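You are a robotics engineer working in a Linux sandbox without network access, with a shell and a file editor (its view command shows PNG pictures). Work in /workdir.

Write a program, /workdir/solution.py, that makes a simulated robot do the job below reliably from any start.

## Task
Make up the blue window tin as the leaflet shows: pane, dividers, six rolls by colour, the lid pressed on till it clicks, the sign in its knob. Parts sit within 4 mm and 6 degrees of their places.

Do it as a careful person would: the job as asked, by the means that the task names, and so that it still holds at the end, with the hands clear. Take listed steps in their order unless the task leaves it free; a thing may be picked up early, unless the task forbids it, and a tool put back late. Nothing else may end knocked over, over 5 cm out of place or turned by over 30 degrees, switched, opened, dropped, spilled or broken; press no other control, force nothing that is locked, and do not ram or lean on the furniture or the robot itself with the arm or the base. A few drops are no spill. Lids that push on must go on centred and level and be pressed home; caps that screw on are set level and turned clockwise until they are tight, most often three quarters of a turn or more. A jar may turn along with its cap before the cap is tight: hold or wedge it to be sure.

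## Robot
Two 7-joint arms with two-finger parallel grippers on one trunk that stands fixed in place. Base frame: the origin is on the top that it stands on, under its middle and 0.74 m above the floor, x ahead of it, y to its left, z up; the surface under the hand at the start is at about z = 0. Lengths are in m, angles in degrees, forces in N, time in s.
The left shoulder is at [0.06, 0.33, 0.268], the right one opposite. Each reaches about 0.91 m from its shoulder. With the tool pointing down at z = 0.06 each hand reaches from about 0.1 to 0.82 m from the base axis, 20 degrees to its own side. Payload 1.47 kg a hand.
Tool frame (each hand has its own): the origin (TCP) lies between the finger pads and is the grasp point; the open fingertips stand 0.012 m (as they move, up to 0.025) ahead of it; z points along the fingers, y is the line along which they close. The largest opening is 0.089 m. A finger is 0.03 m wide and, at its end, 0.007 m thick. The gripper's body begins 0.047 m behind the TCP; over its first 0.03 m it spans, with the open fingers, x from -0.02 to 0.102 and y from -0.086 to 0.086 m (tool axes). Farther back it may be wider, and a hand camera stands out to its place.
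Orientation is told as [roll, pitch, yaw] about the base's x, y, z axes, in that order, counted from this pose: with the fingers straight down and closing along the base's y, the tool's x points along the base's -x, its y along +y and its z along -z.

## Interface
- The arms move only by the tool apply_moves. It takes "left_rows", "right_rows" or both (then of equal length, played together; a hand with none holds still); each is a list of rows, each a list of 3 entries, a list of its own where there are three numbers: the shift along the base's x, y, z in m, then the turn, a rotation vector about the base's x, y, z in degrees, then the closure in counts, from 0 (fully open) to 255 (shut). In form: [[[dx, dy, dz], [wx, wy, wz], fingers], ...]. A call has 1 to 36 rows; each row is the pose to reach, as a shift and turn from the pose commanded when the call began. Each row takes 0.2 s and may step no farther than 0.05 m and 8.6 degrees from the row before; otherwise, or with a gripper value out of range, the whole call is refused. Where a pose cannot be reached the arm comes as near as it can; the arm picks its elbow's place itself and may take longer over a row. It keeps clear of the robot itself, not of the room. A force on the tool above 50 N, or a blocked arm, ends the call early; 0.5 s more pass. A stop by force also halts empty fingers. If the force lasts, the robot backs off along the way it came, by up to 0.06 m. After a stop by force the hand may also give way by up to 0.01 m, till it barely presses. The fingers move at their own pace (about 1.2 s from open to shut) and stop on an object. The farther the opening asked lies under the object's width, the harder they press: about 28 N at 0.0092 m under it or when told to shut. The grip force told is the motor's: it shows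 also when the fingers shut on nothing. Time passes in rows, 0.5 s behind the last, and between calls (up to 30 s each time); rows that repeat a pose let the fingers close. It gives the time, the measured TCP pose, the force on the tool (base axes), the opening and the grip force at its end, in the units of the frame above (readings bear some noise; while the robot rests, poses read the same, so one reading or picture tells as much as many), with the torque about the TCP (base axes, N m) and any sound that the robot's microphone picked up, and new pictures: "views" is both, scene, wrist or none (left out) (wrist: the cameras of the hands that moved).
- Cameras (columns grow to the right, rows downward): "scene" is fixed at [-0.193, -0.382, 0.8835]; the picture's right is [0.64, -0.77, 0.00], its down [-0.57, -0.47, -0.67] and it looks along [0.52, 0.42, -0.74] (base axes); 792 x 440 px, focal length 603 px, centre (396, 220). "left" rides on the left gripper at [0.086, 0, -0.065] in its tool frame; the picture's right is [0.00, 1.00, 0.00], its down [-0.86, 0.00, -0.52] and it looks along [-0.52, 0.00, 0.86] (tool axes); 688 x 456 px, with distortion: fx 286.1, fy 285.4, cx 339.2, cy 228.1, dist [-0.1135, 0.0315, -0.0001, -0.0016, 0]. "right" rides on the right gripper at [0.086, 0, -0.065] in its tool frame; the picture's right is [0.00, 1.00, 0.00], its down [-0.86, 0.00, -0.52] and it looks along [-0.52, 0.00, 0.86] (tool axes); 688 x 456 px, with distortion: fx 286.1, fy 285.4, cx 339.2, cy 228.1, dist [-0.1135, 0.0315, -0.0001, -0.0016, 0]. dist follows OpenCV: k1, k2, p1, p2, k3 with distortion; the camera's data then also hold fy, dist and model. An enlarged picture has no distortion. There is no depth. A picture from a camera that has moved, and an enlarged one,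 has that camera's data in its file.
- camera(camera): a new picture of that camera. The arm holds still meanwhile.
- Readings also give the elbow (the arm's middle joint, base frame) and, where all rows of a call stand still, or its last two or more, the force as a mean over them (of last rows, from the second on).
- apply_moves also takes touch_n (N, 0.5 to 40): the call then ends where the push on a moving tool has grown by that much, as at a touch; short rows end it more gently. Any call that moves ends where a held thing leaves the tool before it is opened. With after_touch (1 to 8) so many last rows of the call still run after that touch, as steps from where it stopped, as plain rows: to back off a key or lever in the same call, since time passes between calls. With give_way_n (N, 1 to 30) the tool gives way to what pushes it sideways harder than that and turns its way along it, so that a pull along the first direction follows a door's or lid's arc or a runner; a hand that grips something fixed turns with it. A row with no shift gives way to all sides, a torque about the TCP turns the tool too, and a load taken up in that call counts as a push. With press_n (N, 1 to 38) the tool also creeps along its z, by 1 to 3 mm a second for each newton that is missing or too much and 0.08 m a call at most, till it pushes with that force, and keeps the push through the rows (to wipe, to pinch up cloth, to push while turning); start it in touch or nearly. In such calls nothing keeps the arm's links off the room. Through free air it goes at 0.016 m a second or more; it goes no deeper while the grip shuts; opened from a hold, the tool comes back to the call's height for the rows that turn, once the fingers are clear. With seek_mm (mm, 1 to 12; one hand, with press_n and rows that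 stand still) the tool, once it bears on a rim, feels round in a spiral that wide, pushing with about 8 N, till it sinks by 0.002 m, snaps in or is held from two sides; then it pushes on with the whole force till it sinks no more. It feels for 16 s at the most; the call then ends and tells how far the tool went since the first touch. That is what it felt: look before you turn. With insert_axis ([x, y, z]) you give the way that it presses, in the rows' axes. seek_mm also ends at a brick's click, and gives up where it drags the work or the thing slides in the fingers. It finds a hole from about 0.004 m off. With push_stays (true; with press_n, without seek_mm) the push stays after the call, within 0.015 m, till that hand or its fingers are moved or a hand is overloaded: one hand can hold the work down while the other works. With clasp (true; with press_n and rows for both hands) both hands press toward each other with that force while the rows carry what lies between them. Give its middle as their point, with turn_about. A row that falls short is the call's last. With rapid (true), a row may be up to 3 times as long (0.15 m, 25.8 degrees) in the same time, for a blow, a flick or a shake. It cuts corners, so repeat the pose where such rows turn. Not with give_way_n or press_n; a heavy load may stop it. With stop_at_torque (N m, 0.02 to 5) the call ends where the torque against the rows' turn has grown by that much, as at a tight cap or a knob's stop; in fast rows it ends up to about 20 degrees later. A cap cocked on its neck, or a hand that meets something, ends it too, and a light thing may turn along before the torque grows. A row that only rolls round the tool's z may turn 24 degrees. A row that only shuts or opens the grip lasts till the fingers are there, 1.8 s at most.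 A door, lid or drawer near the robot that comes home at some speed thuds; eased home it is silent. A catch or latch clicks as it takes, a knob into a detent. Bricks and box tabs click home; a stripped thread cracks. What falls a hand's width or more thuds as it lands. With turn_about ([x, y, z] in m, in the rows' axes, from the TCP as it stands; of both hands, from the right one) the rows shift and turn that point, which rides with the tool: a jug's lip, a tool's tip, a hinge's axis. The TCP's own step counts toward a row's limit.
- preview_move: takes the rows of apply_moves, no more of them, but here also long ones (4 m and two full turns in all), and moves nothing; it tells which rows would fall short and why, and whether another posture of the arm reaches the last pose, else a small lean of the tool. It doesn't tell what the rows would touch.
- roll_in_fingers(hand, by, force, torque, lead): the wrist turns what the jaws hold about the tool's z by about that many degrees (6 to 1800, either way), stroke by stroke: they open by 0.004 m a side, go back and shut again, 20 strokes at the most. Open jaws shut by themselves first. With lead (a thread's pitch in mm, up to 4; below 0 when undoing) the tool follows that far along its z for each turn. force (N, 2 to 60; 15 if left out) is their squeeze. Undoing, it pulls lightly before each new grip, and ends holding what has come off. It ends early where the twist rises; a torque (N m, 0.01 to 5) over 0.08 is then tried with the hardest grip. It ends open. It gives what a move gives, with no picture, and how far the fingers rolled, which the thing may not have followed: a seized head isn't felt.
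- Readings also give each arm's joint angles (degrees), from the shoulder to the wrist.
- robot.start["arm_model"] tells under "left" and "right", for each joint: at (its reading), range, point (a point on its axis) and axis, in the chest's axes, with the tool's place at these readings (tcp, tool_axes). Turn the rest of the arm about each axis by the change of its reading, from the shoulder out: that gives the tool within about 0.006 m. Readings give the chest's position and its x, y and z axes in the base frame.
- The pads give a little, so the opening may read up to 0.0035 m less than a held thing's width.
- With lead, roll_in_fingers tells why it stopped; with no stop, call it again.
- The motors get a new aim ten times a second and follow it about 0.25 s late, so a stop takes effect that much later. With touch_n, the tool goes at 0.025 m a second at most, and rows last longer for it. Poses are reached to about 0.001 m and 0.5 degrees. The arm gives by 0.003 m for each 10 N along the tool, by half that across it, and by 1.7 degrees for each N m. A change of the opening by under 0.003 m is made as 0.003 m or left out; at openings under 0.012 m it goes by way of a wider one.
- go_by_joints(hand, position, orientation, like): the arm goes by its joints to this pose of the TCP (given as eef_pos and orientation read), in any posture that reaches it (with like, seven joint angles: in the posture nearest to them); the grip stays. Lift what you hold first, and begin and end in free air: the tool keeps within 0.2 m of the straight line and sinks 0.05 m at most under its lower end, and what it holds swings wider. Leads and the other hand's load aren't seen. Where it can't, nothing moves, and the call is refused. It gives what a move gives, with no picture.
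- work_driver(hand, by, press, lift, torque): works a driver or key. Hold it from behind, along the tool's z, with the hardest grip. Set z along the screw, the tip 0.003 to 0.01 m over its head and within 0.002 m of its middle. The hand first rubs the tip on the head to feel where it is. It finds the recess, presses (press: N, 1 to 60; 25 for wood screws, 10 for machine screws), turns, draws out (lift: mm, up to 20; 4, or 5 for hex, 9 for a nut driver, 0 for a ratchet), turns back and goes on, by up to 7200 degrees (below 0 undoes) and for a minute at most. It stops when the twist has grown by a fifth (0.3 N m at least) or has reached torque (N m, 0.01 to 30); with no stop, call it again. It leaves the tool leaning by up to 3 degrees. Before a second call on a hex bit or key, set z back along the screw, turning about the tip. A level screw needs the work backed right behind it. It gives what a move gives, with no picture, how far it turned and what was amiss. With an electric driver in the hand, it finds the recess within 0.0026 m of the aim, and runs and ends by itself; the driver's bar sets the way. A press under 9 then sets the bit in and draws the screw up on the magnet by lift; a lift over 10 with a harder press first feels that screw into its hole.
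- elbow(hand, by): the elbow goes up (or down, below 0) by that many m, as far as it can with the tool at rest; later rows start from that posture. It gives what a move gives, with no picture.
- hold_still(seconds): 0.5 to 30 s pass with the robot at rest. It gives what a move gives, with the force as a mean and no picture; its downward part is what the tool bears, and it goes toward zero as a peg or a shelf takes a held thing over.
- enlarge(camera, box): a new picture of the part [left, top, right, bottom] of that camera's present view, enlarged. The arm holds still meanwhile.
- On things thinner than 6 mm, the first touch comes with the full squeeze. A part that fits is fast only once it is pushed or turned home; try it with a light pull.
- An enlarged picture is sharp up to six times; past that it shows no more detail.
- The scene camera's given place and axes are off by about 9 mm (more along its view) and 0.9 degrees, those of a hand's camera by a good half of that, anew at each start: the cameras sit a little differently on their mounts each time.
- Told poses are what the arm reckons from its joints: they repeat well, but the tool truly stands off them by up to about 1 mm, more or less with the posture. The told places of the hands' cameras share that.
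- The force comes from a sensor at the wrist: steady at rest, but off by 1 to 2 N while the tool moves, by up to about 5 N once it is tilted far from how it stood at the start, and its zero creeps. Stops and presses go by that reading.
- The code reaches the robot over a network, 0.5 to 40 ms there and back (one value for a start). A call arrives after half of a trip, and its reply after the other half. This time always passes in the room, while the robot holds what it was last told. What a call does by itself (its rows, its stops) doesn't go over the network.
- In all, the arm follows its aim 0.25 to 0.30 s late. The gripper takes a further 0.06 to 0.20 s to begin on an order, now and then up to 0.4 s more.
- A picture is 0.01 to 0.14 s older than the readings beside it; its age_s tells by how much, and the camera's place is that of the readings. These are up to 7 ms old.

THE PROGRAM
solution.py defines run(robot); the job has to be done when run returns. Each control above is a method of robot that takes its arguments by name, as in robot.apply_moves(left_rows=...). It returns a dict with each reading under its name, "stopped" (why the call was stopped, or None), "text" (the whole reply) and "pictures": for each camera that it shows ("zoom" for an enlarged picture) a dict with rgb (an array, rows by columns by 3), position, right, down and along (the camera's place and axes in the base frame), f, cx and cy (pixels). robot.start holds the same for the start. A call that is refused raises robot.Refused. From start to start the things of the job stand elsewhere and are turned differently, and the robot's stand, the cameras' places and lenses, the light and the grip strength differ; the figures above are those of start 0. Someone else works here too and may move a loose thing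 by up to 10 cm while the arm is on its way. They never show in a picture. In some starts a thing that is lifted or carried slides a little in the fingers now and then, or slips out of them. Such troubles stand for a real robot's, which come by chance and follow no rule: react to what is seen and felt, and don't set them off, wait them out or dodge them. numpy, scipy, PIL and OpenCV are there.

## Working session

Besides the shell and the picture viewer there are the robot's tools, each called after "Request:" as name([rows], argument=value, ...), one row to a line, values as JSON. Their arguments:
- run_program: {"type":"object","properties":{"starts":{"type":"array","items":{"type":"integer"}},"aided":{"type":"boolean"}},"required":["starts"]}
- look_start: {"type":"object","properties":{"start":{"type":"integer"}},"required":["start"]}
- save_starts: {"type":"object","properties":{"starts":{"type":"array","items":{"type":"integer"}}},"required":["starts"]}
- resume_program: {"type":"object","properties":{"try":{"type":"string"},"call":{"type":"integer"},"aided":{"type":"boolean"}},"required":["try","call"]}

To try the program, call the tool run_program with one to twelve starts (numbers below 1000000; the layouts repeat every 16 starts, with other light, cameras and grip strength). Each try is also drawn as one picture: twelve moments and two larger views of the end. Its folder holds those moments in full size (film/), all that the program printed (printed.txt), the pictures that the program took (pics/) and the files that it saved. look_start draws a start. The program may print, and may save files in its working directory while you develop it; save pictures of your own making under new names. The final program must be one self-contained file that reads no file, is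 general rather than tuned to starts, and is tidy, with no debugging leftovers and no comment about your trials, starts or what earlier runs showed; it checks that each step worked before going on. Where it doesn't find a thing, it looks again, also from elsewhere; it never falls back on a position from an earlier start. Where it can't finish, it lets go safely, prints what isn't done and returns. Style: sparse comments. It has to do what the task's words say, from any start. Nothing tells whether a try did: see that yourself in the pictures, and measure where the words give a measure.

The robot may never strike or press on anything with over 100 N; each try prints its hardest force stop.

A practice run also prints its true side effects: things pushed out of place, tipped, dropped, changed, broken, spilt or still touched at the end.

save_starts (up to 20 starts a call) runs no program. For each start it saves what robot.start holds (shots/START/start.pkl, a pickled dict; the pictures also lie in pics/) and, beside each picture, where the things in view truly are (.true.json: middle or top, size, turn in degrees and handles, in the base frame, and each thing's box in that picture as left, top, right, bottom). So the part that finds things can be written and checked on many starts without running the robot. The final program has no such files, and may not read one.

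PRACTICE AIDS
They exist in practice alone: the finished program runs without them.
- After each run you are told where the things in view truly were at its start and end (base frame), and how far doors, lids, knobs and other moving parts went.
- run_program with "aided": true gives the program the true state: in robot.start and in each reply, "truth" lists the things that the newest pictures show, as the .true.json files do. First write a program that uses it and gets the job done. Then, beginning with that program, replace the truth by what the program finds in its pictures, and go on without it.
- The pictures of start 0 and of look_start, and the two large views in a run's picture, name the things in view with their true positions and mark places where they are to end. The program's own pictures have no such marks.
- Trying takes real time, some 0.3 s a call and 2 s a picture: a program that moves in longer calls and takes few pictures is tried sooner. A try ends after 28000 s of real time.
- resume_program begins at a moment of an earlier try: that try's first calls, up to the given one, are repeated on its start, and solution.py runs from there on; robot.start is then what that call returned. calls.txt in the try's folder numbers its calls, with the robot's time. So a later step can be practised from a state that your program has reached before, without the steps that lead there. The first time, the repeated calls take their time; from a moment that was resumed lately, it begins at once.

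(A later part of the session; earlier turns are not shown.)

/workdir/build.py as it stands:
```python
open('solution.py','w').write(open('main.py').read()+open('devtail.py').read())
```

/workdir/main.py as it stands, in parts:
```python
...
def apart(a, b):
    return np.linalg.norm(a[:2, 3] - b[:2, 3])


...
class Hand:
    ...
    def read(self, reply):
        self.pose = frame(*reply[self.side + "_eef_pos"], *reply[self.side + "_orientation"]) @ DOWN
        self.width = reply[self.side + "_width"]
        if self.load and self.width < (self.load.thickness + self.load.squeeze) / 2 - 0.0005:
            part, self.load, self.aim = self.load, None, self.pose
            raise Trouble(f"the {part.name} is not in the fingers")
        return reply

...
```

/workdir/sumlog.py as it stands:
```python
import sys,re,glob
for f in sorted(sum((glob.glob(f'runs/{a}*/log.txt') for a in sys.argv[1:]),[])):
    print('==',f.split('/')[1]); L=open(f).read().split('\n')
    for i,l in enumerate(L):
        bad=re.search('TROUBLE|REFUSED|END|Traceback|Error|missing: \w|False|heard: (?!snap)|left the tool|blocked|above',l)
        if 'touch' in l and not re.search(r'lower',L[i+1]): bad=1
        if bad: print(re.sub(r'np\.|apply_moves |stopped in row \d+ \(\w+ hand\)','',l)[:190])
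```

```bash
cd /workdir && sed -n 420,720p main.py
```

```text
    def __init__(self, colour, x, y):
        super().__init__(colour + " roll", ROLL_END, Cylinder(TINTS[colour]))
        self.colour, self.seat = colour, frame(x, y, FLOOR + self.top, yaw=90)

    def set_pose(self, pose, inside=False):
        self.pose, self.lying = pose, pose is not None and tilt_of(pose) > 45
        self.shape, self.size = (self.body, 0.14) if self.lying else (ROLL_END, 0.09)
        self.spread = [0.004, 0.012, 0.012, 10, 2, 0] if self.lying else [0.012, 0.012, 0.006, 0, 0, 0]


class Lid(Part):
    thickness, depth, opening, squeeze, release = 0.024, 0.023, 0.045, 0.0, 0.04
    top, size, seat = 0.059, 0.15, frame(z=0.0785)
    spread = [0.008, 0.008, 0.005, 4, 4, 3]

    def __init__(self):
        lid = (-115, 115, -80, 80, 0, 31.5)
        super().__init__("lid", Boxes([lid], BLUE, bevel=0.9), Boxes([lid, (-23, 23, -12, 12, 0, 59)], BLUE))


CAMERA, SIGHT = np.array([0.086, 0, -0.065]), np.array([-0.518, 0, 0.855])
HOUSING = np.array(list(product((0.04, 0.07, 0.102), (-0.025, 0.025), (-0.047, -0.11)))
                   + list(product((-0.04, 0.04), (-0.045, 0.045), (-0.09, -0.15, -0.21))))


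def viewpoint(point, yaw, distance):
    tool = frame(yaw=yaw) @ DOWN
    return frame(*(point - apply(tool, CAMERA + distance * SIGHT))) @ tool


class Hand:
    def __init__(self, robot, side):
        self.robot, self.side, self.sign = robot, side, 1 if side == "right" else -1
        model, chest = robot.start["arm_model"][side], np.array(robot.start["chest position"])
        self.zero, self.limits = np.radians(model["at"]), np.radians(model["range"])
        self.points, self.axes = np.array(model["point"]) + chest, unit(np.array(model["axis"]))
        self.home = np.eye(4)
        self.home[:3, :3], self.home[:3, 3] = np.array(model["tool_axes"]).T, np.array(model["tcp"]) + chest
        self.column = np.array([0.06, -0.33 * self.sign])
        self.mount, self.closure, self.load, self.refused = np.zeros(6), 0, None, []
        self.read(robot.start)
        self.aim = self.pose

    def forward(self, joints):
        chain, points, axes = np.eye(4), [], []
        turns = Rotation.from_rotvec(self.axes * (joints - self.zero)[:, None]).as_matrix()
        for point, axis, turn in zip(self.points, self.axes, turns):
            points.append(apply(chain, point))
            axes.append(chain[:3, :3] @ axis)
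            link = np.eye(4)
            link[:3, :3], link[:3, 3] = turn, point - turn @ point
            chain = chain @ link
        return chain @ self.home, np.array(points), np.array(axes)

    def joints(self, pose):
        """Joint angles for the pose with the elbow up, or None if it is out of reach."""
        x, y = pose[:2, 3] - self.column
        azimuth = np.degrees(np.arctan2(y, x))
        yaw = np.degrees(np.arctan2(-pose[0, 1], pose[1, 1]))
        joints = np.radians([self.sign * azimuth, -20, 0, 130, 0, 75, self.sign * (180 - (yaw - azimuth) % 360)])
        free = [0, 1, 3, 4, 5, 6]
        for _ in range(30):
            tool, points, axes = self.forward(joints)
            error = np.r_[pose[:3, 3] - tool[:3, 3], 0.3 * np.radians(turn_between(tool, pose))]
            if np.linalg.norm(error) < 1e-4:
                joints[6] = (joints[6] + np.pi) % (2 * np.pi) - np.pi
                inside = np.minimum(joints - self.limits[:, 0], self.limits[:, 1] - joints).min() > np.radians(2)
                return np.degrees(joints) if inside else None
            slope = np.c_[np.cross(axes, tool[:3, 3] - points), 0.3 * axes].T[:, free]
            step = np.linalg.solve(slope.T @ slope + 1e-5 * np.eye(6), slope.T @ error)
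            joints[free] += step * min(1, 0.4 / abs(step).max())
        return None

    def cost(self, pose, width, things, margin=0.012):
        """How awkward a pose is: by the joints, and by the room left to the robot and to the things."""
        if any(apart(pose, bad) < 0.02 and np.linalg.norm(turn_between(pose, bad)) < 6 for bad in self.refused):
            return np.inf
        joints = self.joints(pose)
        if joints is None:
            return np.inf
        hull = apply(pose, np.r_[finger(width, -1), finger(width, 1), HOUSING])
        gaps = [np.linalg.norm(hull[:, :2] - axis, axis=1) - radius
                for axis, radius in ((self.column, 0.06), (self.column * [1, -1], 0.12), (0, 0.06))]
        gaps += [0.68 - hull[:, 0], hull[:, 2] + 0.008] + [thing.distance(hull) for thing in things]
        crowding = sum((max(margin - gap.min(), 0) / 0.006) ** 2 for gap in gaps)
        return crowding + (joints[6] / 130) ** 4 + np.sum((pose[:2, 3] - self.column) ** 2) / 0.25

    def read(self, reply):
        self.pose = frame(*reply[self.side + "_eef_pos"], *reply[self.side + "_orientation"]) @ DOWN
        self.width = reply[self.side + "_width"]
        if self.load and self.width < (self.load.thickness + self.load.squeeze) / 2 - 0.0005:
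            part, self.load, self.aim = self.load, None, self.pose
            raise Trouble(f"the {part.name} is not in the fingers")
        return reply

    def rows(self, rows, **options):
        rows = [[list(map(float, shift)), list(map(float, turn)), self.closure] for shift, turn in rows]
        return self.read(self.robot.apply_moves(**{self.side + "_rows": rows}, **options))

    def stay(self, count, **options):
        return self.rows(np.zeros((count, 2, 3)), **options)

    def grip(self, width):
        closure = float(255 * (1 - width / OPEN))
        if closure != self.closure:
            self.closure = closure
            self.stay(3)

    def move(self, goal, step=0.03, **options):
        """Goes in a straight line; tells whether something stopped it."""
        for _ in range(2):
            shift, turn = goal[:3, 3] - self.aim[:3, 3], turn_between(self.aim, goal)
            count = int(max(np.linalg.norm(shift) / step, np.linalg.norm(turn) / 6)) + 1
            start = self.aim
            for first in range(0, count, 36):
                rows = np.arange(1, min(count - first, 36) + 1)[:, None, None] / count * np.array([shift, turn])
                stopped = self.rows(rows, **options)["stopped"]
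                share = (self.pose - start)[:3, 3] @ shift / (shift @ shift + 1e-9) if stopped else (first + len(rows)) / count
                self.aim = np.eye(4)
                self.aim[:3, :3] = Rotation.from_rotvec(min(share, 1) * turn, degrees=True).as_matrix() @ start[:3, :3]
                self.aim[:3, 3] = start[:3, 3] + share * shift
                if stopped:
                    return True
            if np.linalg.norm(self.pose[:3, 3] - goal[:3, 3]) < 0.003:
                return False
            self.aim = self.pose
        self.refused.append(goal)
        raise Unreachable(f"the {self.side} hand falls short")

    def rise(self, z):
        if self.pose[2, 3] < z - 0.003:
            self.move(at_height(self.aim, z))

    def travel(self, goal):
        """Goes by the joints, doing any turning well ahead of the arms' columns."""
        joints = self.joints(goal)
        if joints is None:
            raise Unreachable(f"the {self.side} hand cannot reach that far")
        legs = [(goal, joints)]
        if np.linalg.norm(turn_between(self.pose, goal)) > 20:
            for end in (goal, self.pose):
                ahead = frame(x=0.3 - end[0, 3]) @ end
                there, via = self.joints(end), self.joints(ahead)
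                if end[0, 3] < 0.27 and there is not None and via is not None and abs(via - there).max() < 90:
                    legs.insert(0, (ahead, via))
        for pose, like in legs:
            angles = Rotation.from_matrix((pose @ DOWN)[:3, :3]).as_euler("xyz", degrees=True)
            try:
                reply = self.robot.go_by_joints(hand=self.side, position=pose[:3, 3].tolist(),
                                                orientation=angles.tolist(), like=like.tolist())
            except self.robot.Refused:
                self.refused.append(goal)
                raise Unreachable(f"the {self.side} arm has no way there") from None
            stopped = self.read(reply)["stopped"]
            self.aim = self.pose if stopped else pose
            if stopped:
                raise Trouble(stopped)

    def look(self, point=None, zoom=1):
        self.read(self.robot.hold_still(seconds=0.5))
        if point is None:
            picture = self.robot.camera(camera=self.side)["pictures"][self.side]
        else:
            lens = self.robot.start["pictures"][self.side]
            ray = apply(inverse(self.pose), point) - CAMERA
            offset = np.array([ray[1], ray @ np.cross(SIGHT, [0, 1, 0])]) / (ray @ SIGHT)
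            size = np.array(lens["rgb"].shape[1::-1])
            half = size / 2 / zoom
            middle = np.clip([lens["cx"], lens["cy"]] + lens["f"] * offset, half, size - half)
            box = np.r_[middle - half, middle + half].astype(int).tolist()
            picture = self.robot.enlarge(camera=self.side, box=box)["pictures"]["zoom"]
        return View(picture, self.mount, self.pose, self.width)


SURVEY = {"right": ((0.42, -0.34, 90, 0), (0.46, -0.4, 180, 22), (0.46, -0.12, 180, 22), (0.42, -0.24, 270, 0)),
          "left": ((0.34, 0.16, 90, 0), (0.38, 0.14, 180, 22), (0.38, 0.4, 180, 22), (0.34, 0.36, 260, 0))}
WIGGLE = ((0, 0), (-1, 0), (1, 0), (-2, 0), (2, 0), (0, -1.5), (0, 1.5), (-3, 0), (3, 0))
CARRY = 0.24


class Job:
    def __init__(self, robot):
        self.hands = Hand(robot, "right"), Hand(robot, "left")
        self.tin = Thing("tin", TIN, pose=frame(0.3, 0.05))
        self.leaflet = Thing("leaflet", Boxes([(-210, 210, 0, 300, 0, 0)], BRIGHT), Boxes([(-210, 210, 0, 300, -170, 0)], BRIGHT))
        self.board = Thing("board", face(250, 250, 8, DARK))
        self.pane = Plate("pane", 170, 84, GLASS, frame(0, -0.0709, FLOOR))
        self.long = Plate("long divider", 214, 56, TAN, frame(0, 0.0041, FLOOR))
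        self.shorts = [Plate("short divider", 136, 56, TAN, frame(x, 0.0041, FLOOR, yaw=90)) for x in (-0.0361, 0.0361)]
        self.rolls = [Roll(colour, x, y) for colour, x in zip(TINTS, (-0.0723, 0, 0.0723)) for y in (0.0391, -0.031)]
        self.lid = Lid()
        self.sign = Plate("sign", 70, 55, YELLOW, frame(z=0.1235))
        self.parts = [self.pane, self.long, *self.shorts, *self.rolls, self.lid, self.sign]
        self.parked, self.reviewer, self.surveys = set(), None, 0

    def other(self, hand):
        return self.hands[hand is self.hands[0]]

    def things(self, without=None):
        return [thing for thing in (self.tin, self.leaflet, *self.parts) if thing.pose is not None and thing is not without]

    def park(self, hand):
        """Puts the hand aside, facing the tin."""
        if hand not in self.parked:
            hand.rise(CARRY)
            x, y = self.tin.pose[:2, 3]
            hand.travel(frame(max(x, 0.3), y - 0.38 * hand.sign, 0.4, yaw=90 * hand.sign) @ DOWN)
            if not hand.load:
                hand.grip(OPEN)
            self.parked.add(hand)

    def use(self, hand):
        self.park(self.other(hand))
        self.parked.discard(hand)

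    # Finding things

    def overview(self):
        """Pictures of the whole table, from other places each time."""
        views, round_ = [], self.surveys % 3
        self.surveys += 1
        for hand in self.hands:
            if not hand.load:
                self.use(hand)
                hand.grip(OPEN)
                for x, y, yaw, tilt in SURVEY[hand.side]:
                    shift = (0, -0.05, 0.04)[round_]
                    with suppress(Unreachable):
                        hand.travel(frame(x + shift, y + shift * hand.sign / 2, 0.37, yaw=yaw + 400 * shift) @ DOWN @ frame(pitch=tilt))
                        views.append(hand.look())
        return views

    def around(self, hand, point, size, count=3):
        """Close pictures of a point from several sides."""
        self.use(hand)
        hand.rise(0.2)
        if not hand.load:
            hand.grip(OPEN)
        x, y = point[:2] - hand.column
        views, azimuth = [], np.degrees(np.arctan2(y, x))
        for k, wanted in enumerate(np.linspace(300, 60, count)):
            options = []
            for turn, farther in product(range(-60, 61, 20), (0, 0.06, 0.12)):
                distance = 0.28 + 0.04 * (k % 2) + farther
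                pose = viewpoint(point, azimuth + wanted + turn, distance)
                cost = hand.cost(pose, OPEN, self.things(), 0.03) + (turn / 25) ** 2 + farther / 0.04
                options.append((cost, distance, pose))
            for cost, distance, pose in sorted(options, key=lambda option: option[0])[:3]:
                with suppress(Unreachable):
                    if cost < 30:
                        hand.travel(pose)
                        views.append(hand.look(point, max(0.75 * distance / size, 1.4)))
                    break
        if len(views) < 2:
            raise Trouble("there is no way to a close look")
        return views

    def tin_guess(self, views):
        return sweep(views, face(223, 153, 90, BLUE), np.eye(4), 0.09, range(0, 180, 4), 3, blur=2)

    def calibrate(self, hand, guess):
        """Finds the tin and, from its known shape, how the hand's camera sits on its mount."""
        views, results = self.around(hand, apply(guess, 0.06 * UP), 0.135, 4), []
        spread = [0.012, 0.012, 0, 0, 0, 4]
        for flip in (0, 180):
            hand.mount[:] = 0
            pose = search(views, TIN, guess @ frame(yaw=flip), spread)
            pose = refine(views, TIN, pose, spread, (16, 12, 8, 5, 3, 2, 2), hand.mount)
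            results.append((support(views, TIN, pose), pose, hand.mount.copy()))
        score, pose, mount = max(results, key=lambda result: result[0])
        if score > 0.6:
            self.tin.pose, hand.mount[:] = pose, mount
        else:
            hand.mount[:] = 0
        return score > 0.6

    def begin(self):
        for _ in range(3):
            views = self.overview()
            for guess in self.tin_guess(views):
                if self.calibrate(self.hands[1], guess) and self.calibrate(self.hands[0], self.tin.pose):
                    self.parked.clear()
                    return self.find_parts(views)
        raise Trouble("the tin is not to be found")

    def find_tin(self, views):
        guesses = [guess @ frame(yaw=flip) for guess in self.tin_guess(views) for flip in (0, 180)]
        pose, score = best_fit(views, TIN, guesses, [0.01, 0.01, 0, 0, 0, 4])
        if score > 0.4:
            self.set_tin(pose)

    def set_tin(self, pose):
        for part in self.parts:
            if part.placed:
                part.pose = pose @ inverse(self.tin.pose) @ part.pose
        if apart(pose, self.tin.pose) > 0.02:
            self.parked.clear()
        self.tin.pose = pose

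    def find_parts(self, views):
```

```bash
cd /workdir && sed -n 720,1014p main.py
```

```text
    def find_parts(self, views):
        shape = self.leaflet.shape
        guesses = sweep(views, shape, frame(z=0.005, roll=60), 0, range(-130, -49, 2), 10)
        pose, score = best_fit(views, shape, guesses, [0.03, 0.004, 0.004, 0, 1.5, 1])
        if score > 0.55:
            self.leaflet.pose = pose
        for part in self.parts:
            if not part.placed and not any(hand.load is part for hand in self.hands):
                part.pose = None
        if self.lid.pose is None:
            guesses = sweep(views, face(230, 160, 38, BLUE), frame(z=0.005), 0.04, range(0, 180, 4), 3, [self.tin])
            pose, score = best_fit(views, self.lid.shape, guesses, self.lid.spread)
            self.lid.pose = pose if score > 0.4 else None
        self.find_plates(views)
        self.find_rolls(views)

    def find_plates(self, views):
        guesses = sweep(views, self.board.shape, np.eye(4), 0.008, range(0, 90, 3), 2, [self.tin])
        self.board.pose, _ = best_fit(views, self.board.shape, guesses, [0.005, 0.005, 0, 0, 0, 3])
        rails = [self.board.pose @ frame(yaw=turn) @ frame(y=y, z=0.008) for turn in (0, 90) for y in np.linspace(-0.1, 0.1, 5)]
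        for plate in (self.sign, self.long, *self.shorts, self.pane):
            if plate.pose is None:
                pose, score = best_fit(views, plate.body, rails, [0.045, 0.003, 0, 0, 0, 1])
                if score > 0.45:
                    plate.set_pose(pose)
                    rails = [rail for rail in rails if abs(rail[:3, 0] @ pose[:3, 0]) > 0.7 and abs((inverse(pose) @ rail)[1, 3]) > 0.02]

    def find_rolls(self, views):
        def take(found, colour=None):
            for pose, score in sorted(found, key=lambda item: -item[1]):
                seen = colour_of(views, pose)
                wanted = [roll for roll in self.rolls if roll.pose is None and roll.colour == seen]
                core = apply(pose, np.linspace(-0.03, 0.03, 5)[:, None] * UP)
                if wanted and score > 0.45 and colour in (None, seen) and all(t.distance(core).min() > 0.017 for t in self.things()):
                    wanted[0].set_pose(pose)

        guesses = sweep(views, ROLL_END, frame(z=0.053), 0.102, [0], 8, self.things(), blur=1)
        standing = [fit(views, ROLL_END, pose, [0.004, 0.004, 0.005, 0, 0, 0]) for pose in guesses]
        take([(pose, score) for pose, score in standing if score > 0.62])
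        for colour in reversed(TINTS):
            if any(roll.pose is None for roll in self.rolls if roll.colour == colour):
                shape = Cylinder(TINTS[colour])
                guesses = sweep(views, shape, frame(z=0.027, pitch=90), 0.027, range(0, 180, 10), 20, self.things() + [self.board])
                take([fit(views, shape, pose, [0.004, 0.008, 0.015, 10, 0, 0]) for pose in guesses], colour)

    def survey(self):
        views = self.overview()
        self.find_tin(views)
        self.find_parts(views)
        self.reviewer = None

    def inspect(self, hand, part):
        """Measures where the part is from close by."""
        point = apply(part.pose, 0 * UP if part.lying else 0.6 * part.top * UP)
        views = self.around(hand, point, part.size)
        pose, score = fit(views, part.shape, part.pose, part.spread)
        if score < 0.42 or isinstance(part, Roll) and colour_of(views, pose) != part.colour:
            part.pose = None
            raise Trouble(f"the {part.name} is not where it was")
        part.pose = levelled(pose) if tilt_of(pose) < 1.5 else pose

    def review(self, hand, fresh=None):
        """Measures the tin and checks the part just put in, and the rolls that stand in it."""
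        for again in (False, True):
            height = 0.11 if self.lid.placed else 0.06
            views = self.around(hand, apply(self.tin.pose, height * UP), 0.135)
            pose, score = fit(views, TIN, self.tin.pose, [0.006, 0.006, 0, 0, 0, 3])
            if score > (0.3 if self.lid.placed else 0.5):
                break
            if again:
                raise Trouble("the tin is not to be found")
            self.survey()
        self.set_tin(pose)
        self.reviewer = hand
        for part in self.parts:
            if part.placed and (part is fresh or part is self.lid or part in self.rolls and not self.lid.placed):
                self.check(views, part)

    def check(self, views, part):
        seat = self.seat(part)
        pose, score = fit(views, part.shape, seat, part.spread)
        if score < 0.5:
            pose, score = best_fit(views, part.shape, [frame(z=z) @ seat for z in np.arange(0, 0.03, 0.007)], part.spread)
        error = inverse(seat) @ pose
        part.pose = pose if score > 0.4 else None
        part.placed = score > 0.4 and apart(pose, seat) < 0.0025 and error[2, 3] < 0.0035 and tilt_of(error) < 3

    def seat(self, part):
        if part is self.sign and self.lid.placed:
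            return at_height(levelled(self.lid.pose), part.seat[2, 3])
        return self.tin.pose @ part.seat

    # Handling things

    def ease(self, hand, part, pose, width, margin=0.012):
        if hand.joints(at_height(pose, CARRY)) is None:
            return np.inf
        return hand.cost(pose, width, self.things(without=part), margin)

    def seats(self, hand, part, hold):
        poses = [self.seat(part) @ frame(yaw=turn) for turn in (0, 180)]
        return sorted(((self.ease(hand, part, pose @ hold, part.release, 0.005), pose) for pose in poses), key=lambda option: option[0])

    def plan(self, part, hands=None):
        """The easiest way to take the part to its seat: the hand, the hold and the part's pose for that hold."""
        options = []
        for hand in hands or self.hands:
            across = 20 * ((part.pose[1, 3] - self.tin.pose[1, 3]) * hand.sign > 0.12)
            if part.lying:
                pose = frame(*part.pose[:3, 3], yaw=np.degrees(np.arctan2(part.pose[1, 2], part.pose[0, 2])))
                for turn, lean in product((0, 180), (0, 12, -12, 24, -24)):
                    tool = pose @ frame(roll=lean) @ frame(z=0.008, yaw=turn) @ DOWN
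                    cost = self.ease(hand, part, tool, 0.06) + (lean / 15) ** 2 + across
                    options.append((cost, hand, inverse(part.pose) @ tool, part.pose))
                continue
            for tilt in part.tilts:
                hold = part.hold(tilt)
                placing = self.seats(hand, part, hold)[0][0] + (tilt / 12) ** 2 + across
                if placing < min((option[0] for option in options), default=np.inf):
                    for pose in (part.pose @ frame(yaw=turn) for turn in part.turns):
                        options.append((placing + self.ease(hand, part, pose @ hold, part.opening), hand, hold, pose))
        cost, *way = min(options, key=lambda option: option[0], default=[np.inf])
        if cost == np.inf:
            raise Trouble(f"the {part.name} is out of reach")
        return way

    def pick(self, hand, part, hold, pose):
        grasp = pose @ hold
        hand.travel(at_height(grasp, CARRY))
        hand.grip(0.06 if part.lying else part.opening)
        hand.move(frame(z=0.07 if part.lying else 0.045) @ grasp, touch_n=8)
        view = hand.look()
        if support([view], part.shape, part.pose, 4) < 0.3:
            raise Trouble(f"the {part.name} has been moved")
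        if hand.move(grasp, step=0.002, touch_n=6):
            raise Trouble(f"the fingers met something beside the {part.name}")
        hand.grip(part.squeeze)
        hand.load = part
        hand.stay(1)
        if abs(hand.width - part.thickness) > 0.004:
            hand.load = None
            raise Trouble(f"the {part.name} is askew in the fingers")
        self.origin = grasp
        hand.rise(CARRY)

    def hand_over(self, giver, roll):
        """The other hand takes a roll that was lying by its open end."""
        taker, sign = self.other(giver), giver.sign
        middle = frame(0.35, 0, 0.3, roll=-45 * sign)
        offers = [frame(*middle[:3, 3], 0, -45 * end, 90 * end * sign) @ DOWN @ frame(z=-0.008) for end in (1, -1)]
        take = frame(*middle[:3, 3], 0, -45, -90 * sign) @ DOWN
        middle[:3, :3] = (take @ DOWN)[:3, :3]
        self.parked.discard(taker)
        self.origin = None

        def show(offer, distance=0.15):
            giver.travel(offer)
            taker.travel(take @ frame(z=-distance))
            return taker.look(apply(middle, roll.top * UP), 2.5)

        roughness = []
        for offer in offers:
            view = show(offer)
            pose, _ = fit([view], ROLL_END, middle, [0.012, 0.012, 0, 0, 0, 0])
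            roughness.append(crinkles(view, pose))
            taker.travel(take @ frame(z=-0.26))
        views = [show(offers[np.argmax(roughness)])]
        taker.grip(0.07)
        taker.move(take @ frame(z=-0.095))
        views.append(taker.look())
        pose, score = fit(views, ROLL_END, middle, [0.012, 0.012, 0.004, 0, 0, 0])
        if score < 0.4:
            raise Trouble("the roll is not seen in the other hand")
        hold = roll.hold()
        taker.move(pose @ frame(z=0.035) @ hold)
        if taker.move(pose @ hold, step=0.002, touch_n=5):
            raise Trouble("the hands met")
        taker.grip(roll.squeeze)
        taker.load = roll
        taker.stay(1)
        giver.load = None
        giver.grip(0.07)
        giver.move(giver.aim @ frame(z=-0.08))
        roll.set_pose(levelled(pose))
        self.park(giver)
        return taker, hold

    def tin_in_place(self, watcher):
        view = watcher.look(apply(self.tin.pose, 0.05 * UP), 2.5)
        pose, score = fit([view], TIN, self.tin.pose, [0.004, 0.004, 0, 0, 0, 2])
        return score > 0.3 and apart(pose, self.tin.pose) < 0.003

    def lower(self, hand, seat, hold, slack, height=0.0):
        """Feels the part down to that height over its seat, trying a little to the sides where it catches."""
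        for x, y in WIGGLE:
            goal = seat @ frame(x * MM, y * MM, height) @ hold
            hand.move(at_height(goal, hand.pose[2, 3] + 0.003), touch_n=8)
            if not hand.move(goal, step=MM, touch_n=3) or hand.pose[2, 3] - goal[2, 3] < slack:
                return
            hand.move(frame(z=0.003) @ hand.aim)
        raise Trouble(f"the {hand.load.name} catches on something")

    def let_go(self, hand):
        part, hand.load = hand.load, None
        hand.grip(part.release)
        hand.rise(CARRY)

    def press_lid(self, hand):
        heard = ""
        for force in (12, 25, 38):
            heard += hand.stay(8, press_n=force, insert_axis=[0, 0, -1])["text"]
        hand.aim = hand.pose
        if "snap" not in heard and "click" not in heard:
            raise Trouble("the lid has not clicked")

    def set_in(self, hand, part, hold):
        for again in (False, True):
            seat = self.seats(hand, part, hold)[0][1]
            hand.travel(at_height(seat @ hold, CARRY + 0.02 * (part is self.sign)))
            if again or self.tin_in_place(self.other(hand)):
                break
            self.review(self.other(hand))
            self.use(hand)
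        clear = {self.lid: 0.03, self.sign: 0.03}.get(part, 0.102)
        hand.move(seat @ frame(z=clear) @ hold)
        if part in self.shorts:
            # Its back end runs close by the wall, and the fingers must stay over the long divider.
            self.lower(hand, frame(*-0.002 * self.tin.pose[:3, 1]) @ seat, hold, 0, 0.075)
            self.lower(hand, seat, hold, 0.004, part.depth + 0.002)
        elif part in self.rolls:
            self.lower(hand, seat, hold, 0.02, 0.004)
        else:
            self.lower(hand, seat, hold, 0.013 if part in (self.lid, self.sign) else 0.03, -0.003)
        if part is self.lid:
            self.press_lid(hand)
        self.let_go(hand)
        part.set_pose(seat, inside=part is not self.sign)
        part.placed = True

    def put(self, part):
        if part.pose is None:
            self.survey()
            if part.pose is None:
                raise Trouble(f"the {part.name} is not to be found")
        hand = self.plan(part)[0]
        if self.reviewer is not hand and part not in self.rolls:
            self.review(hand)
        self.inspect(hand, part)
        hand, hold, pose = self.plan(part, [hand])
        self.pick(hand, part, hold, pose)
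        if part.lying:
            hand, hold = self.hand_over(hand, part)
        self.set_in(hand, part, hold)
        self.review(hand, part)

    def recover(self):
        """Sets down whatever is held and lifts the hands clear."""
        for hand in self.hands:
            with suppress(Trouble):
                if hand.load and self.origin is not None:
                    hand.rise(CARRY)
                    hand.travel(at_height(self.origin, CARRY))
                    hand.move(frame(z=0.04) @ self.origin, touch_n=5)
                    self.lower(hand, self.origin, np.eye(4), 0.01)
                    self.let_go(hand)
            with suppress(Trouble):
                if not hand.load and hand.pose[2, 3] < CARRY - 0.01:
                    hand.grip(min(hand.width + 0.01, OPEN))
                    hand.rise(CARRY)

    def work(self):
        self.begin()
        while todo := [part for part in self.parts if not part.placed]:
            part = todo[0]
            part.tries += 1
            try:
                self.put(part)
            except Trouble as trouble:
                print(f"{part.name}: {trouble}")
                self.recover()
            if part.tries >= 6 and not part.placed:
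                break


def run(robot):
    job = Job(robot)
    try:
        job.work()
    except Trouble as trouble:
        print(trouble)
    for hand in job.hands:
        with suppress(Trouble):
            job.park(hand)
    undone = [part.name for part in job.parts if not part.placed]
    print("Not done: " + ", ".join(undone) if undone else "The tin is made up.")
```

```bash
cd /workdir && python3 - <<'E'
s=open('main.py').read()
s=s.replace("return score > 0.3 and apart(pose, self.tin.pose) < 0.003","return score > 0.3 and apart(pose, self.tin.pose) < 0.006")
s=s.replace("self.parked, self.reviewer, self.surveys = set(), None, 0","self.parked, self.reviewer, self.origin, self.surveys = set(), None, None, 0")
s=s.replace("part.tries >= 6","part.tries >= 8")
open('main.py','w').write(s)
E
python3 build.py
```

```text
(no output)
```

Request:
run_program(starts=[209,210,211,213,214,215,216,217,219,221,222,223], aided=true)

```text
start 209: the program ran to its end; ended at 1277 s after 589 calls; force stops 0; side effects: none; picture: runs/015_start209/film.png
truly, at the start (base frame, m): blue window tin middle [0.264, 0.015, 0.045], turned 14.0 degrees; window pane middle [0.479, 0.307, 0.05], turned -84.0 degrees; long divider middle [0.429, 0.302, 0.036], turned -84.0 degrees; short divider middle [0.333, 0.261, 0.036], turned -84.0 degrees; short divider middle [0.376, 0.326, 0.036], turned -84.0 degrees; yellow sign middle [0.28, 0.286, 0.036], turned -84.0 degrees; white cracker roll middle [0.422, -0.288, 0.057], turned -80.0 degrees; white cracker roll middle [0.528, -0.405, 0.057], turned -15.0 degrees; pink cracker roll middle [0.441, -0.407, 0.057], turned 144.0 degrees; pink cracker roll middle [0.504, -0.203, 0.057], turned -120.0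 degrees; green cracker roll middle [0.422, -0.203, 0.057], turned -120.0 degrees; green cracker roll middle [0.504, -0.288, 0.057], turned -80.0 degrees; blue tin lid middle [0.29, -0.288, 0.038], turned -90.0 degrees; roll board middle [0.37, -0.288, 0.004], turned -90.0 degrees; cracker tin leaflet middle [0.637, 0.026, 0.133], turned -89.0 degrees
truly, at the end (base frame, m): blue window tin middle [0.264, 0.017, 0.045], turned 13.0 degrees; window pane middle [0.281, -0.053, 0.046], turned 13.0 degrees; short divider middle [0.298, 0.028, 0.032], turned -77.0 degrees; short divider middle [0.229, 0.011, 0.032], turned -77.0 degrees; yellow sign middle [0.265, 0.016, 0.151], turned 13.0 degrees; white cracker roll middle [0.202, -0.032, 0.053], turned 91.0 degrees; pink cracker roll middle [0.272, -0.015, 0.053], turned -91.0 degrees; green cracker roll middle [0.342, 0.003, 0.053], turned 25.0 degrees; blue tin lid middle [0.264, 0.015, 0.108], turned -167.0 degrees; roll board middle [0.37, -0.288, 0.004], turned -90.0 degrees; slotted board middle [0.377, 0.296, 0.011], turned -84.0 degrees
The tin is made up.

start 210: the program ran to its end; ended at 1456 s after 729 calls; force stops 0; side effects: none; picture: runs/015_start210/film.png
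truly, at the start (base frame, m): blue window tin middle [0.214, 0.095, 0.045], turned 8.0 degrees; window pane middle [0.422, 0.351, 0.05], turned -92.0 degrees; long divider middle [0.372, 0.354, 0.036], turned -92.0 degrees; short divider middle [0.271, 0.328, 0.036], turned -92.0 degrees; short divider middle [0.323, 0.386, 0.036], turned -92.0 degrees; yellow sign middle [0.222, 0.36, 0.036], turned -92.0 degrees; white cracker roll middle [0.398, -0.251, 0.057], turned -78.0 degrees; white cracker roll middle [0.484, -0.332, 0.057], turned -38.0 degrees; pink cracker roll middle [0.402, -0.336, 0.057], turned -38.0 degrees; pink cracker roll middle [0.477, -0.162, 0.057], turned -118.0 degrees; green cracker roll middle [0.395, -0.166, 0.057], turned -118.0 degrees; green cracker roll middle [0.48, -0.247, 0.057], turned -78.0 degrees; blue tin lid middle [0.238, -0.22, 0.037], turned 90.0 degrees; roll board middle [0.346, -0.253, 0.004], turned -88.0 degrees; cracker tin leaflet middle [0.61, 0.082, 0.133], turned -86.0 degrees; slotted board middle [0.322, 0.356, 0.011], turned -92.0 degrees
truly, at the end (base frame, m): blue window tin middle [0.217, 0.099, 0.045], turned 8.0 degrees; window pane middle [0.227, 0.027, 0.046], turned -172.0 degrees; short divider middle [0.252, 0.106, 0.032], turned 98.0 degrees; short divider middle [0.181, 0.096, 0.032], turned 98.0 degrees; yellow sign middle [0.218, 0.098, 0.151], turned -172.0 degrees; white cracker roll middle [0.151, 0.056, 0.053], turned -1.0 degrees; pink cracker roll middle [0.222, 0.066, 0.053], turned -60.0 degrees; green cracker roll middle [0.294, 0.076, 0.053], turned -1.0 degrees; blue tin lid middle [0.217, 0.097, 0.108], turned 8.0 degrees; roll board middle [0.346, -0.253, 0.004], turned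 -88.0 degrees; slotted board middle [0.322, 0.356, 0.011], turned -93.0 degrees
white roll: the right hand falls short
white roll: the right arm has no way there
The tin is made up.

start 211: the program ran to its end; ended at 1439 s after 724 calls; force stops 0; side effects: none; picture: runs/015_start211/film.png
truly, at the start (base frame, m): blue window tin middle [0.225, 0.0, 0.045], turned -155.0 degrees; window pane middle [0.433, 0.293, 0.05], turned -85.0 degrees; long divider middle [0.384, 0.288, 0.036], turned -85.0 degrees; short divider middle [0.287, 0.249, 0.036], turned -85.0 degrees; short divider middle [0.331, 0.313, 0.036], turned -85.0 degrees; yellow sign middle [0.234, 0.274, 0.036], turned -85.0 degrees; white cracker roll middle [0.41, -0.309, 0.057], turned -65.0 degrees; white cracker roll middle [0.512, -0.37, 0.057], turned -25.0 degrees; pink cracker roll middle [0.432, -0.391, 0.057], turned -25.0 degrees; pink cracker roll middle [0.496, -0.099, 0.049], turned 6.0 degrees; green cracker roll middle [0.388, -0.227, 0.057], turned -105.0 degrees; green cracker roll middle [0.489, -0.287, 0.057], turned -65.0 degrees; blue tin lid middle [0.283, -0.343, 0.038], turned -75.0 degrees; cracker tin leaflet middle [0.612, 0.076, 0.133], turned -83.0 degrees; roll board middle [0.36, -0.322, 0.004], turned -75.0 degrees; slotted board middle [0.334, 0.283, 0.011], turned -85.0 degrees
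truly, at the end (base frame, m): blue window tin middle [0.225, -0.001, 0.045], turned -155.0 degrees; yellow sign middle [0.225, 0.002, 0.151], turned 25.0 degrees; blue tin lid middle [0.224, 0.001, 0.108], turned 26.0 degrees; roll board middle [0.36, -0.322, 0.004], turned -75.0 degrees; slotted board middle [0.334, 0.283, 0.011], turned -84.0 degrees
The tin is made up.

start 213: the program ran to its end; ended at 1342 s after 634 calls; force stops 0; side effects: none; picture: runs/015_start213/film.png
truly, at the start (base frame, m): blue window tin middle [0.234, 0.071, 0.045], turned 102.0 degrees; window pane middle [0.451, 0.394, 0.05], turned -86.0 degrees; long divider middle [0.401, 0.391, 0.036], turned -86.0 degrees; short divider middle [0.303, 0.354, 0.036], turned -86.0 degrees; short divider middle [0.349, 0.418, 0.036], turned -86.0 degrees; yellow sign middle [0.251, 0.381, 0.036], turned -86.0 degrees; white cracker roll middle [0.45, -0.246, 0.057], turned -79.0 degrees; white cracker roll middle [0.554, -0.322, 0.057], turned 82.0 degrees; pink cracker roll middle [0.452, -0.331, 0.057], turned -39.0 degrees; pink cracker roll middle [0.498, -0.03, 0.049], turned -10.0 degrees; green cracker roll middle [0.448, -0.161, 0.057], turned -119.0 degrees; green cracker roll middle [0.532, -0.244, 0.057], turned -79.0 degrees; blue tin lid middle [0.318, -0.249, 0.038], turned -89.0 degrees; cracker tin leaflet middle [0.632, 0.119, 0.133], turned -87.0 degrees; roll board middle [0.398, -0.247, 0.004], turned -89.0 degrees; slotted board middle [0.351, 0.388, 0.011], turned -86.0 degrees
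truly, at the end (base frame, m): blue window tin middle [0.233, 0.07, 0.045], turned 101.0 degrees; yellow sign middle [0.235, 0.071, 0.151], turned 101.0 degrees; blue tin lid middle [0.235, 0.071, 0.108], turned -78.0 degrees; slotted board middle [0.349, 0.387, 0.011], turned -87.0 degrees; roll board middle [0.398, -0.247, 0.004], turned -89.0 degrees
The tin is made up.

start 214: the simulator could not run this start; take another

start 215: the simulator could not run this start; take another

start 216: the program did not end by itself; ended at 89 s after 60 calls; force stops 0; side effects: none; picture: runs/015_start216/film.png
truly, at the start (base frame, m): blue window tin middle [0.24, -0.13, 0.045], turned 12.0 degrees; window pane middle [0.485, 0.169, 0.05], turned -89.0 degrees; long divider middle [0.435, 0.168, 0.036], turned -89.0 degrees; short divider middle [0.336, 0.137, 0.036], turned -89.0 degrees; short divider middle [0.385, 0.198, 0.036], turned -89.0 degrees; yellow sign middle [0.285, 0.167, 0.036], turned -89.0 degrees; white cracker roll middle [0.432, -0.372, 0.057], turned -79.0 degrees; white cracker roll middle [0.607, -0.449, 0.025], turned -91.0 degrees; pink cracker roll middle [0.433, -0.457, 0.057], turned -39.0 degrees; pink cracker roll middle [0.512, -0.285, 0.057], turned -119.0 degrees; green cracker roll middle [0.43, -0.287, 0.057], turned -119.0 degrees; green cracker roll middle [0.514, -0.37, 0.057], turned -79.0 degrees; blue tin lid middle [0.3, -0.374, 0.038], turned -89.0 degrees; cracker tin leaflet middle [0.648, -0.041, 0.133], turned -88.0 degrees; slotted board middle [0.385, 0.168, 0.011], turned -89.0 degrees; roll board middle [0.38, -0.373, 0.004], turned -89.0 degrees
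truly, at the end (base frame, m): blue window tin middle [0.24, -0.13, 0.045], turned 12.0 degrees; window pane middle [0.485, 0.169, 0.05], turned -89.0 degrees; long divider middle [0.435, 0.168, 0.036], turned -89.0 degrees; short divider middle [0.336, 0.137, 0.036], turned -89.0 degrees; short divider middle [0.385, 0.198, 0.036], turned -89.0 degrees; yellow sign middle [0.285, 0.167, 0.036], turned -89.0 degrees; white cracker roll middle [0.432, -0.372, 0.057], turned -79.0 degrees; white cracker roll middle [0.607, -0.449, 0.025], turned -91.0 degrees; pink cracker roll middle [0.433, -0.457, 0.057], turned -39.0 degrees; pink cracker roll middle [0.512, -0.285, 0.057], turned -119.0 degrees; green cracker roll middle [0.43, -0.287, 0.057], turned -119.0 degrees; green cracker roll middle [0.514, -0.37, 0.057], turned -79.0 degrees; blue tin lid middle [0.3, -0.374, 0.038], turned -89.0 degrees; roll board middle [0.38, -0.373, 0.004], turned -89.0 degrees; slotted board middle [0.385, 0.168, 0.011], turned -89.0 degrees

start 217: the program did not end by itself; ended at 88 s after 62 calls; force stops 0; side effects: none; picture: runs/015_start217/film.png
truly, at the start (base frame, m): blue window tin middle [0.217, -0.15, 0.045], turned 115.0 degrees; window pane middle [0.45, 0.173, 0.05], turned -88.0 degrees; long divider middle [0.4, 0.171, 0.036], turned -88.0 degrees; short divider middle [0.301, 0.138, 0.036], turned -88.0 degrees; short divider middle [0.349, 0.2, 0.036], turned -88.0 degrees; yellow sign middle [0.25, 0.166, 0.036], turned -88.0 degrees; white cracker roll middle [0.404, -0.441, 0.057], turned -76.0 degrees; white cracker roll middle [0.492, -0.52, 0.057], turned -36.0 degrees; pink cracker roll middle [0.41, -0.525,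 0.057], turned -36.0 degrees; pink cracker roll middle [0.484, -0.249, 0.049], turned -30.0 degrees; green cracker roll middle [0.399, -0.356, 0.057], turned -116.0 degrees; green cracker roll middle [0.486, -0.435, 0.057], turned -76.0 degrees; blue tin lid middle [0.237, -0.485, 0.037], turned -90.0 degrees; cracker tin leaflet middle [0.624, -0.091, 0.133], turned -88.0 degrees; roll board middle [0.353, -0.444, 0.004], turned -86.0 degrees; slotted board middle [0.35, 0.17, 0.011], turned -88.0 degrees
truly, at the end (base frame, m): blue window tin middle [0.217, -0.15, 0.045], turned 115.0 degrees; window pane middle [0.45, 0.173, 0.05], turned -88.0 degrees; long divider middle [0.4, 0.171, 0.036], turned -88.0 degrees; short divider middle [0.301, 0.138, 0.036], turned -88.0 degrees; short divider middle [0.349, 0.2, 0.036], turned -88.0 degrees; yellow sign middle [0.25, 0.166, 0.036], turned -88.0 degrees; white cracker roll middle [0.404, -0.441, 0.057], turned -76.0 degrees; white cracker roll middle [0.492, -0.52, 0.057], turned -36.0 degrees; pink cracker roll middle [0.41, -0.525, 0.057], turned -36.0 degrees; pink cracker roll middle [0.484, -0.249, 0.049], turned -30.0 degrees; green cracker roll middle [0.399, -0.356, 0.057], turned -116.0 degrees; green cracker roll middle [0.486, -0.435, 0.057], turned -76.0 degrees; blue tin lid middle [0.237, -0.485, 0.037], turned -90.0 degrees; roll board middle [0.353, -0.444, 0.004], turned -86.0 degrees; slotted board middle [0.35, 0.17, 0.011], turned -88.0 degrees; cracker tin leaflet middle [0.624, -0.091, 0.133], turned -88.0 degrees

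start 219: the simulator could not run this start; take another

start 221: the program ran to its end; ended at 507 s after 236 calls; force stops 0; side effects: none; picture: runs/015_start221/film.png
truly, at the start (base frame, m): blue window tin middle [0.336, 0.185, 0.045], turned 28.0 degrees; window pane middle [0.518, 0.472, 0.05], turned -87.0 degrees; long divider middle [0.468, 0.469, 0.036], turned -87.0 degrees; short divider middle [0.37, 0.434, 0.036], turned -87.0 degrees; short divider middle [0.417, 0.497, 0.036], turned -87.0 degrees; yellow sign middle [0.319, 0.462, 0.036], turned -87.0 degrees; white cracker roll middle [0.394, -0.13, 0.057], turned -88.0 degrees; white cracker roll middle [0.46, -0.339, 0.025], turned -12.0 degrees; pink cracker roll middle [0.383, -0.214, 0.057], turned -48.0 degrees; pink cracker roll middle [0.487, -0.057, 0.057], turned -128.0 degrees; green cracker roll middle [0.406, -0.046, 0.057], turned -128.0 degrees; green cracker roll middle [0.491, -0.148, 0.057], turned -72.0 degrees; blue tin lid middle [0.244, -0.149, 0.037], turned -95.0 degrees; roll board middle [0.343, -0.123, 0.004], turned -98.0 degrees; cracker tin leaflet middle [0.65, 0.144, 0.133], turned -96.0 degrees; slotted board middle [0.418, 0.467, 0.011], turned -87.0 degrees
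truly, at the end (base frame, m): blue window tin middle [0.336, 0.185, 0.045], turned 28.0 degrees; window pane middle [0.37, 0.12, 0.046], turned -152.0 degrees; long divider middle [0.468, 0.469, 0.036], turned -87.0 degrees; short divider middle [0.37, 0.434, 0.036], turned -87.0 degrees; short divider middle [0.416, 0.497, 0.036], turned -87.0 degrees; yellow sign middle [0.318, 0.461, 0.036], turned -87.0 degrees; white cracker roll middle [0.394, -0.13, 0.057], turned -88.0 degrees; white cracker roll middle [0.46, -0.339, 0.025], turned -12.0 degrees; pink cracker roll middle [0.383, -0.214, 0.057], turned -48.0 degrees; pink cracker roll middle [0.487, -0.057, 0.057], turned -128.0 degrees; green cracker roll middle [0.406, -0.046, 0.057], turned -128.0 degrees; green cracker roll middle [0.491, -0.148, 0.057], turned -72.0 degrees; blue tin lid middle [0.244, -0.149, 0.037], turned -95.0 degrees; roll board middle [0.343, -0.123, 0.004], turned -98.0 degrees; slotted board middle [0.418, 0.467, 0.011], turned -87.0 degrees
long divider: the long divider has been moved
long divider: the long divider has been moved
long divider: the long divider has been moved
long divider: the long divider has been moved
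long divider: the long divider has been moved
long divider: the long divider has been moved
long divider: the long divider has been moved
long divider: the long divider has been moved
Not done: long divider, short divider, short divider, white roll, white roll, pink roll, pink roll, green roll, green roll, lid, sign

start 222: the program ran to its end; ended at 1315 s after 611 calls; force stops 0; side effects: none; picture: runs/015_start222/film.png
truly, at the start (base frame, m): blue window tin middle [0.25, 0.144, 0.045], turned -175.0 degrees; window pane middle [0.452, 0.444, 0.05], turned -94.0 degrees; long divider middle [0.402, 0.447, 0.036], turned -94.0 degrees; short divider middle [0.3, 0.424, 0.036], turned -94.0 degrees; short divider middle [0.354, 0.48, 0.036], turned -94.0 degrees; yellow sign middle [0.252, 0.457, 0.036], turned -94.0 degrees; white cracker roll middle [0.394, -0.136, 0.057], turned -79.0 degrees; white cracker roll middle [0.477, -0.22, 0.057], turned -39.0 degrees; pink cracker roll middle [0.395, -0.221, 0.057], turned -39.0 degrees; pink cracker roll middle [0.475, -0.05, 0.057], turned -119.0 degrees; green cracker roll middle [0.393, -0.051, 0.057], turned -119.0 degrees; green cracker roll middle [0.476, -0.135, 0.057], turned -79.0 degrees; blue tin lid middle [0.216, -0.148, 0.038], turned 173.0 degrees; roll board middle [0.342, -0.137, 0.004], turned -89.0 degrees; cracker tin leaflet middle [0.612, 0.185, 0.133], turned -90.0 degrees; slotted board middle [0.352, 0.451, 0.011], turned -94.0 degrees
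truly, at the end (base frame, m): blue window tin middle [0.251, 0.147, 0.045], turned -175.0 degrees; window pane middle [0.245, 0.219, 0.046], turned -175.0 degrees; long divider middle [0.251, 0.145, 0.032], turned -175.0 degrees; short divider middle [0.288, 0.148, 0.032], turned 95.0 degrees; short divider middle [0.216, 0.142, 0.032], turned 95.0 degrees; yellow sign middle [0.251, 0.149, 0.151], turned -175.0 degrees; pink cracker roll middle [0.249, 0.179, 0.053], turned 37.0 degrees; green cracker roll middle [0.177, 0.173, 0.053], turned 175.0 degrees; blue tin lid middle [0.251, 0.149, 0.108], turned -175.0 degrees; slotted board middle [0.352, 0.45, 0.011], turned -94.0 degrees; roll board middle [0.342, -0.137, 0.004], turned -89.0 degrees
The tin is made up.

start 223: the program ran to its end; ended at 1502 s after 708 calls; force stops 0; side effects: none; picture: runs/015_start223/film.png
truly, at the start (base frame, m): blue window tin middle [0.269, 0.061, 0.045], turned -170.0 degrees; window pane middle [0.494, 0.342, 0.05], turned -82.0 degrees; long divider middle [0.445, 0.334, 0.036], turned -82.0 degrees; short divider middle [0.35, 0.29, 0.036], turned -82.0 degrees; short divider middle [0.391, 0.357, 0.036], turned -82.0 degrees; yellow sign middle [0.296, 0.312, 0.036], turned -82.0 degrees; white cracker roll middle [0.433, -0.271, 0.057], turned -80.0 degrees; white cracker roll middle [0.544, -0.379, 0.057], turned -52.0 degrees; pink cracker roll middle [0.433, -0.356, 0.057], turned -40.0 degrees; pink cracker roll middle [0.509, -0.07, 0.025], turned 1.0 degrees; green cracker roll middle [0.438, -0.199, 0.057], turned -175.0 degrees; green cracker roll middle [0.515, -0.27, 0.057], turned -80.0 degrees; blue tin lid middle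 [0.301, -0.271, 0.038], turned -90.0 degrees; roll board middle [0.381, -0.271, 0.004], turned -90.0 degrees; cracker tin leaflet middle [0.65, 0.04, 0.133], turned -90.0 degrees; slotted board middle [0.395, 0.327, 0.011], turned -82.0 degrees
truly, at the end (base frame, m): blue window tin middle [0.271, 0.062, 0.045], turned -169.0 degrees; window pane middle [0.257, 0.133, 0.046], turned 11.0 degrees; short divider middle [0.236, 0.053, 0.032], turned -79.0 degrees; short divider middle [0.307, 0.067, 0.032], turned -79.0 degrees; yellow sign middle [0.271, 0.064, 0.151], turned 11.0 degrees; white cracker roll middle [0.336, 0.108, 0.053], turned -39.0 degrees; pink cracker roll middle [0.264, 0.095, 0.053], turned -90.0 degrees; green cracker roll middle [0.195, 0.08, 0.053], turned -71.0 degrees; blue tin lid middle [0.271, 0.064, 0.108], turned -169.0 degrees; roll board middle [0.381, -0.271, 0.004], turned -90.0 degrees; slotted board middle [0.394, 0.327, 0.011], turned -81.0 degrees
green roll: the green roll has been moved
green roll: the green roll is not where it was
The tin is made up.
```

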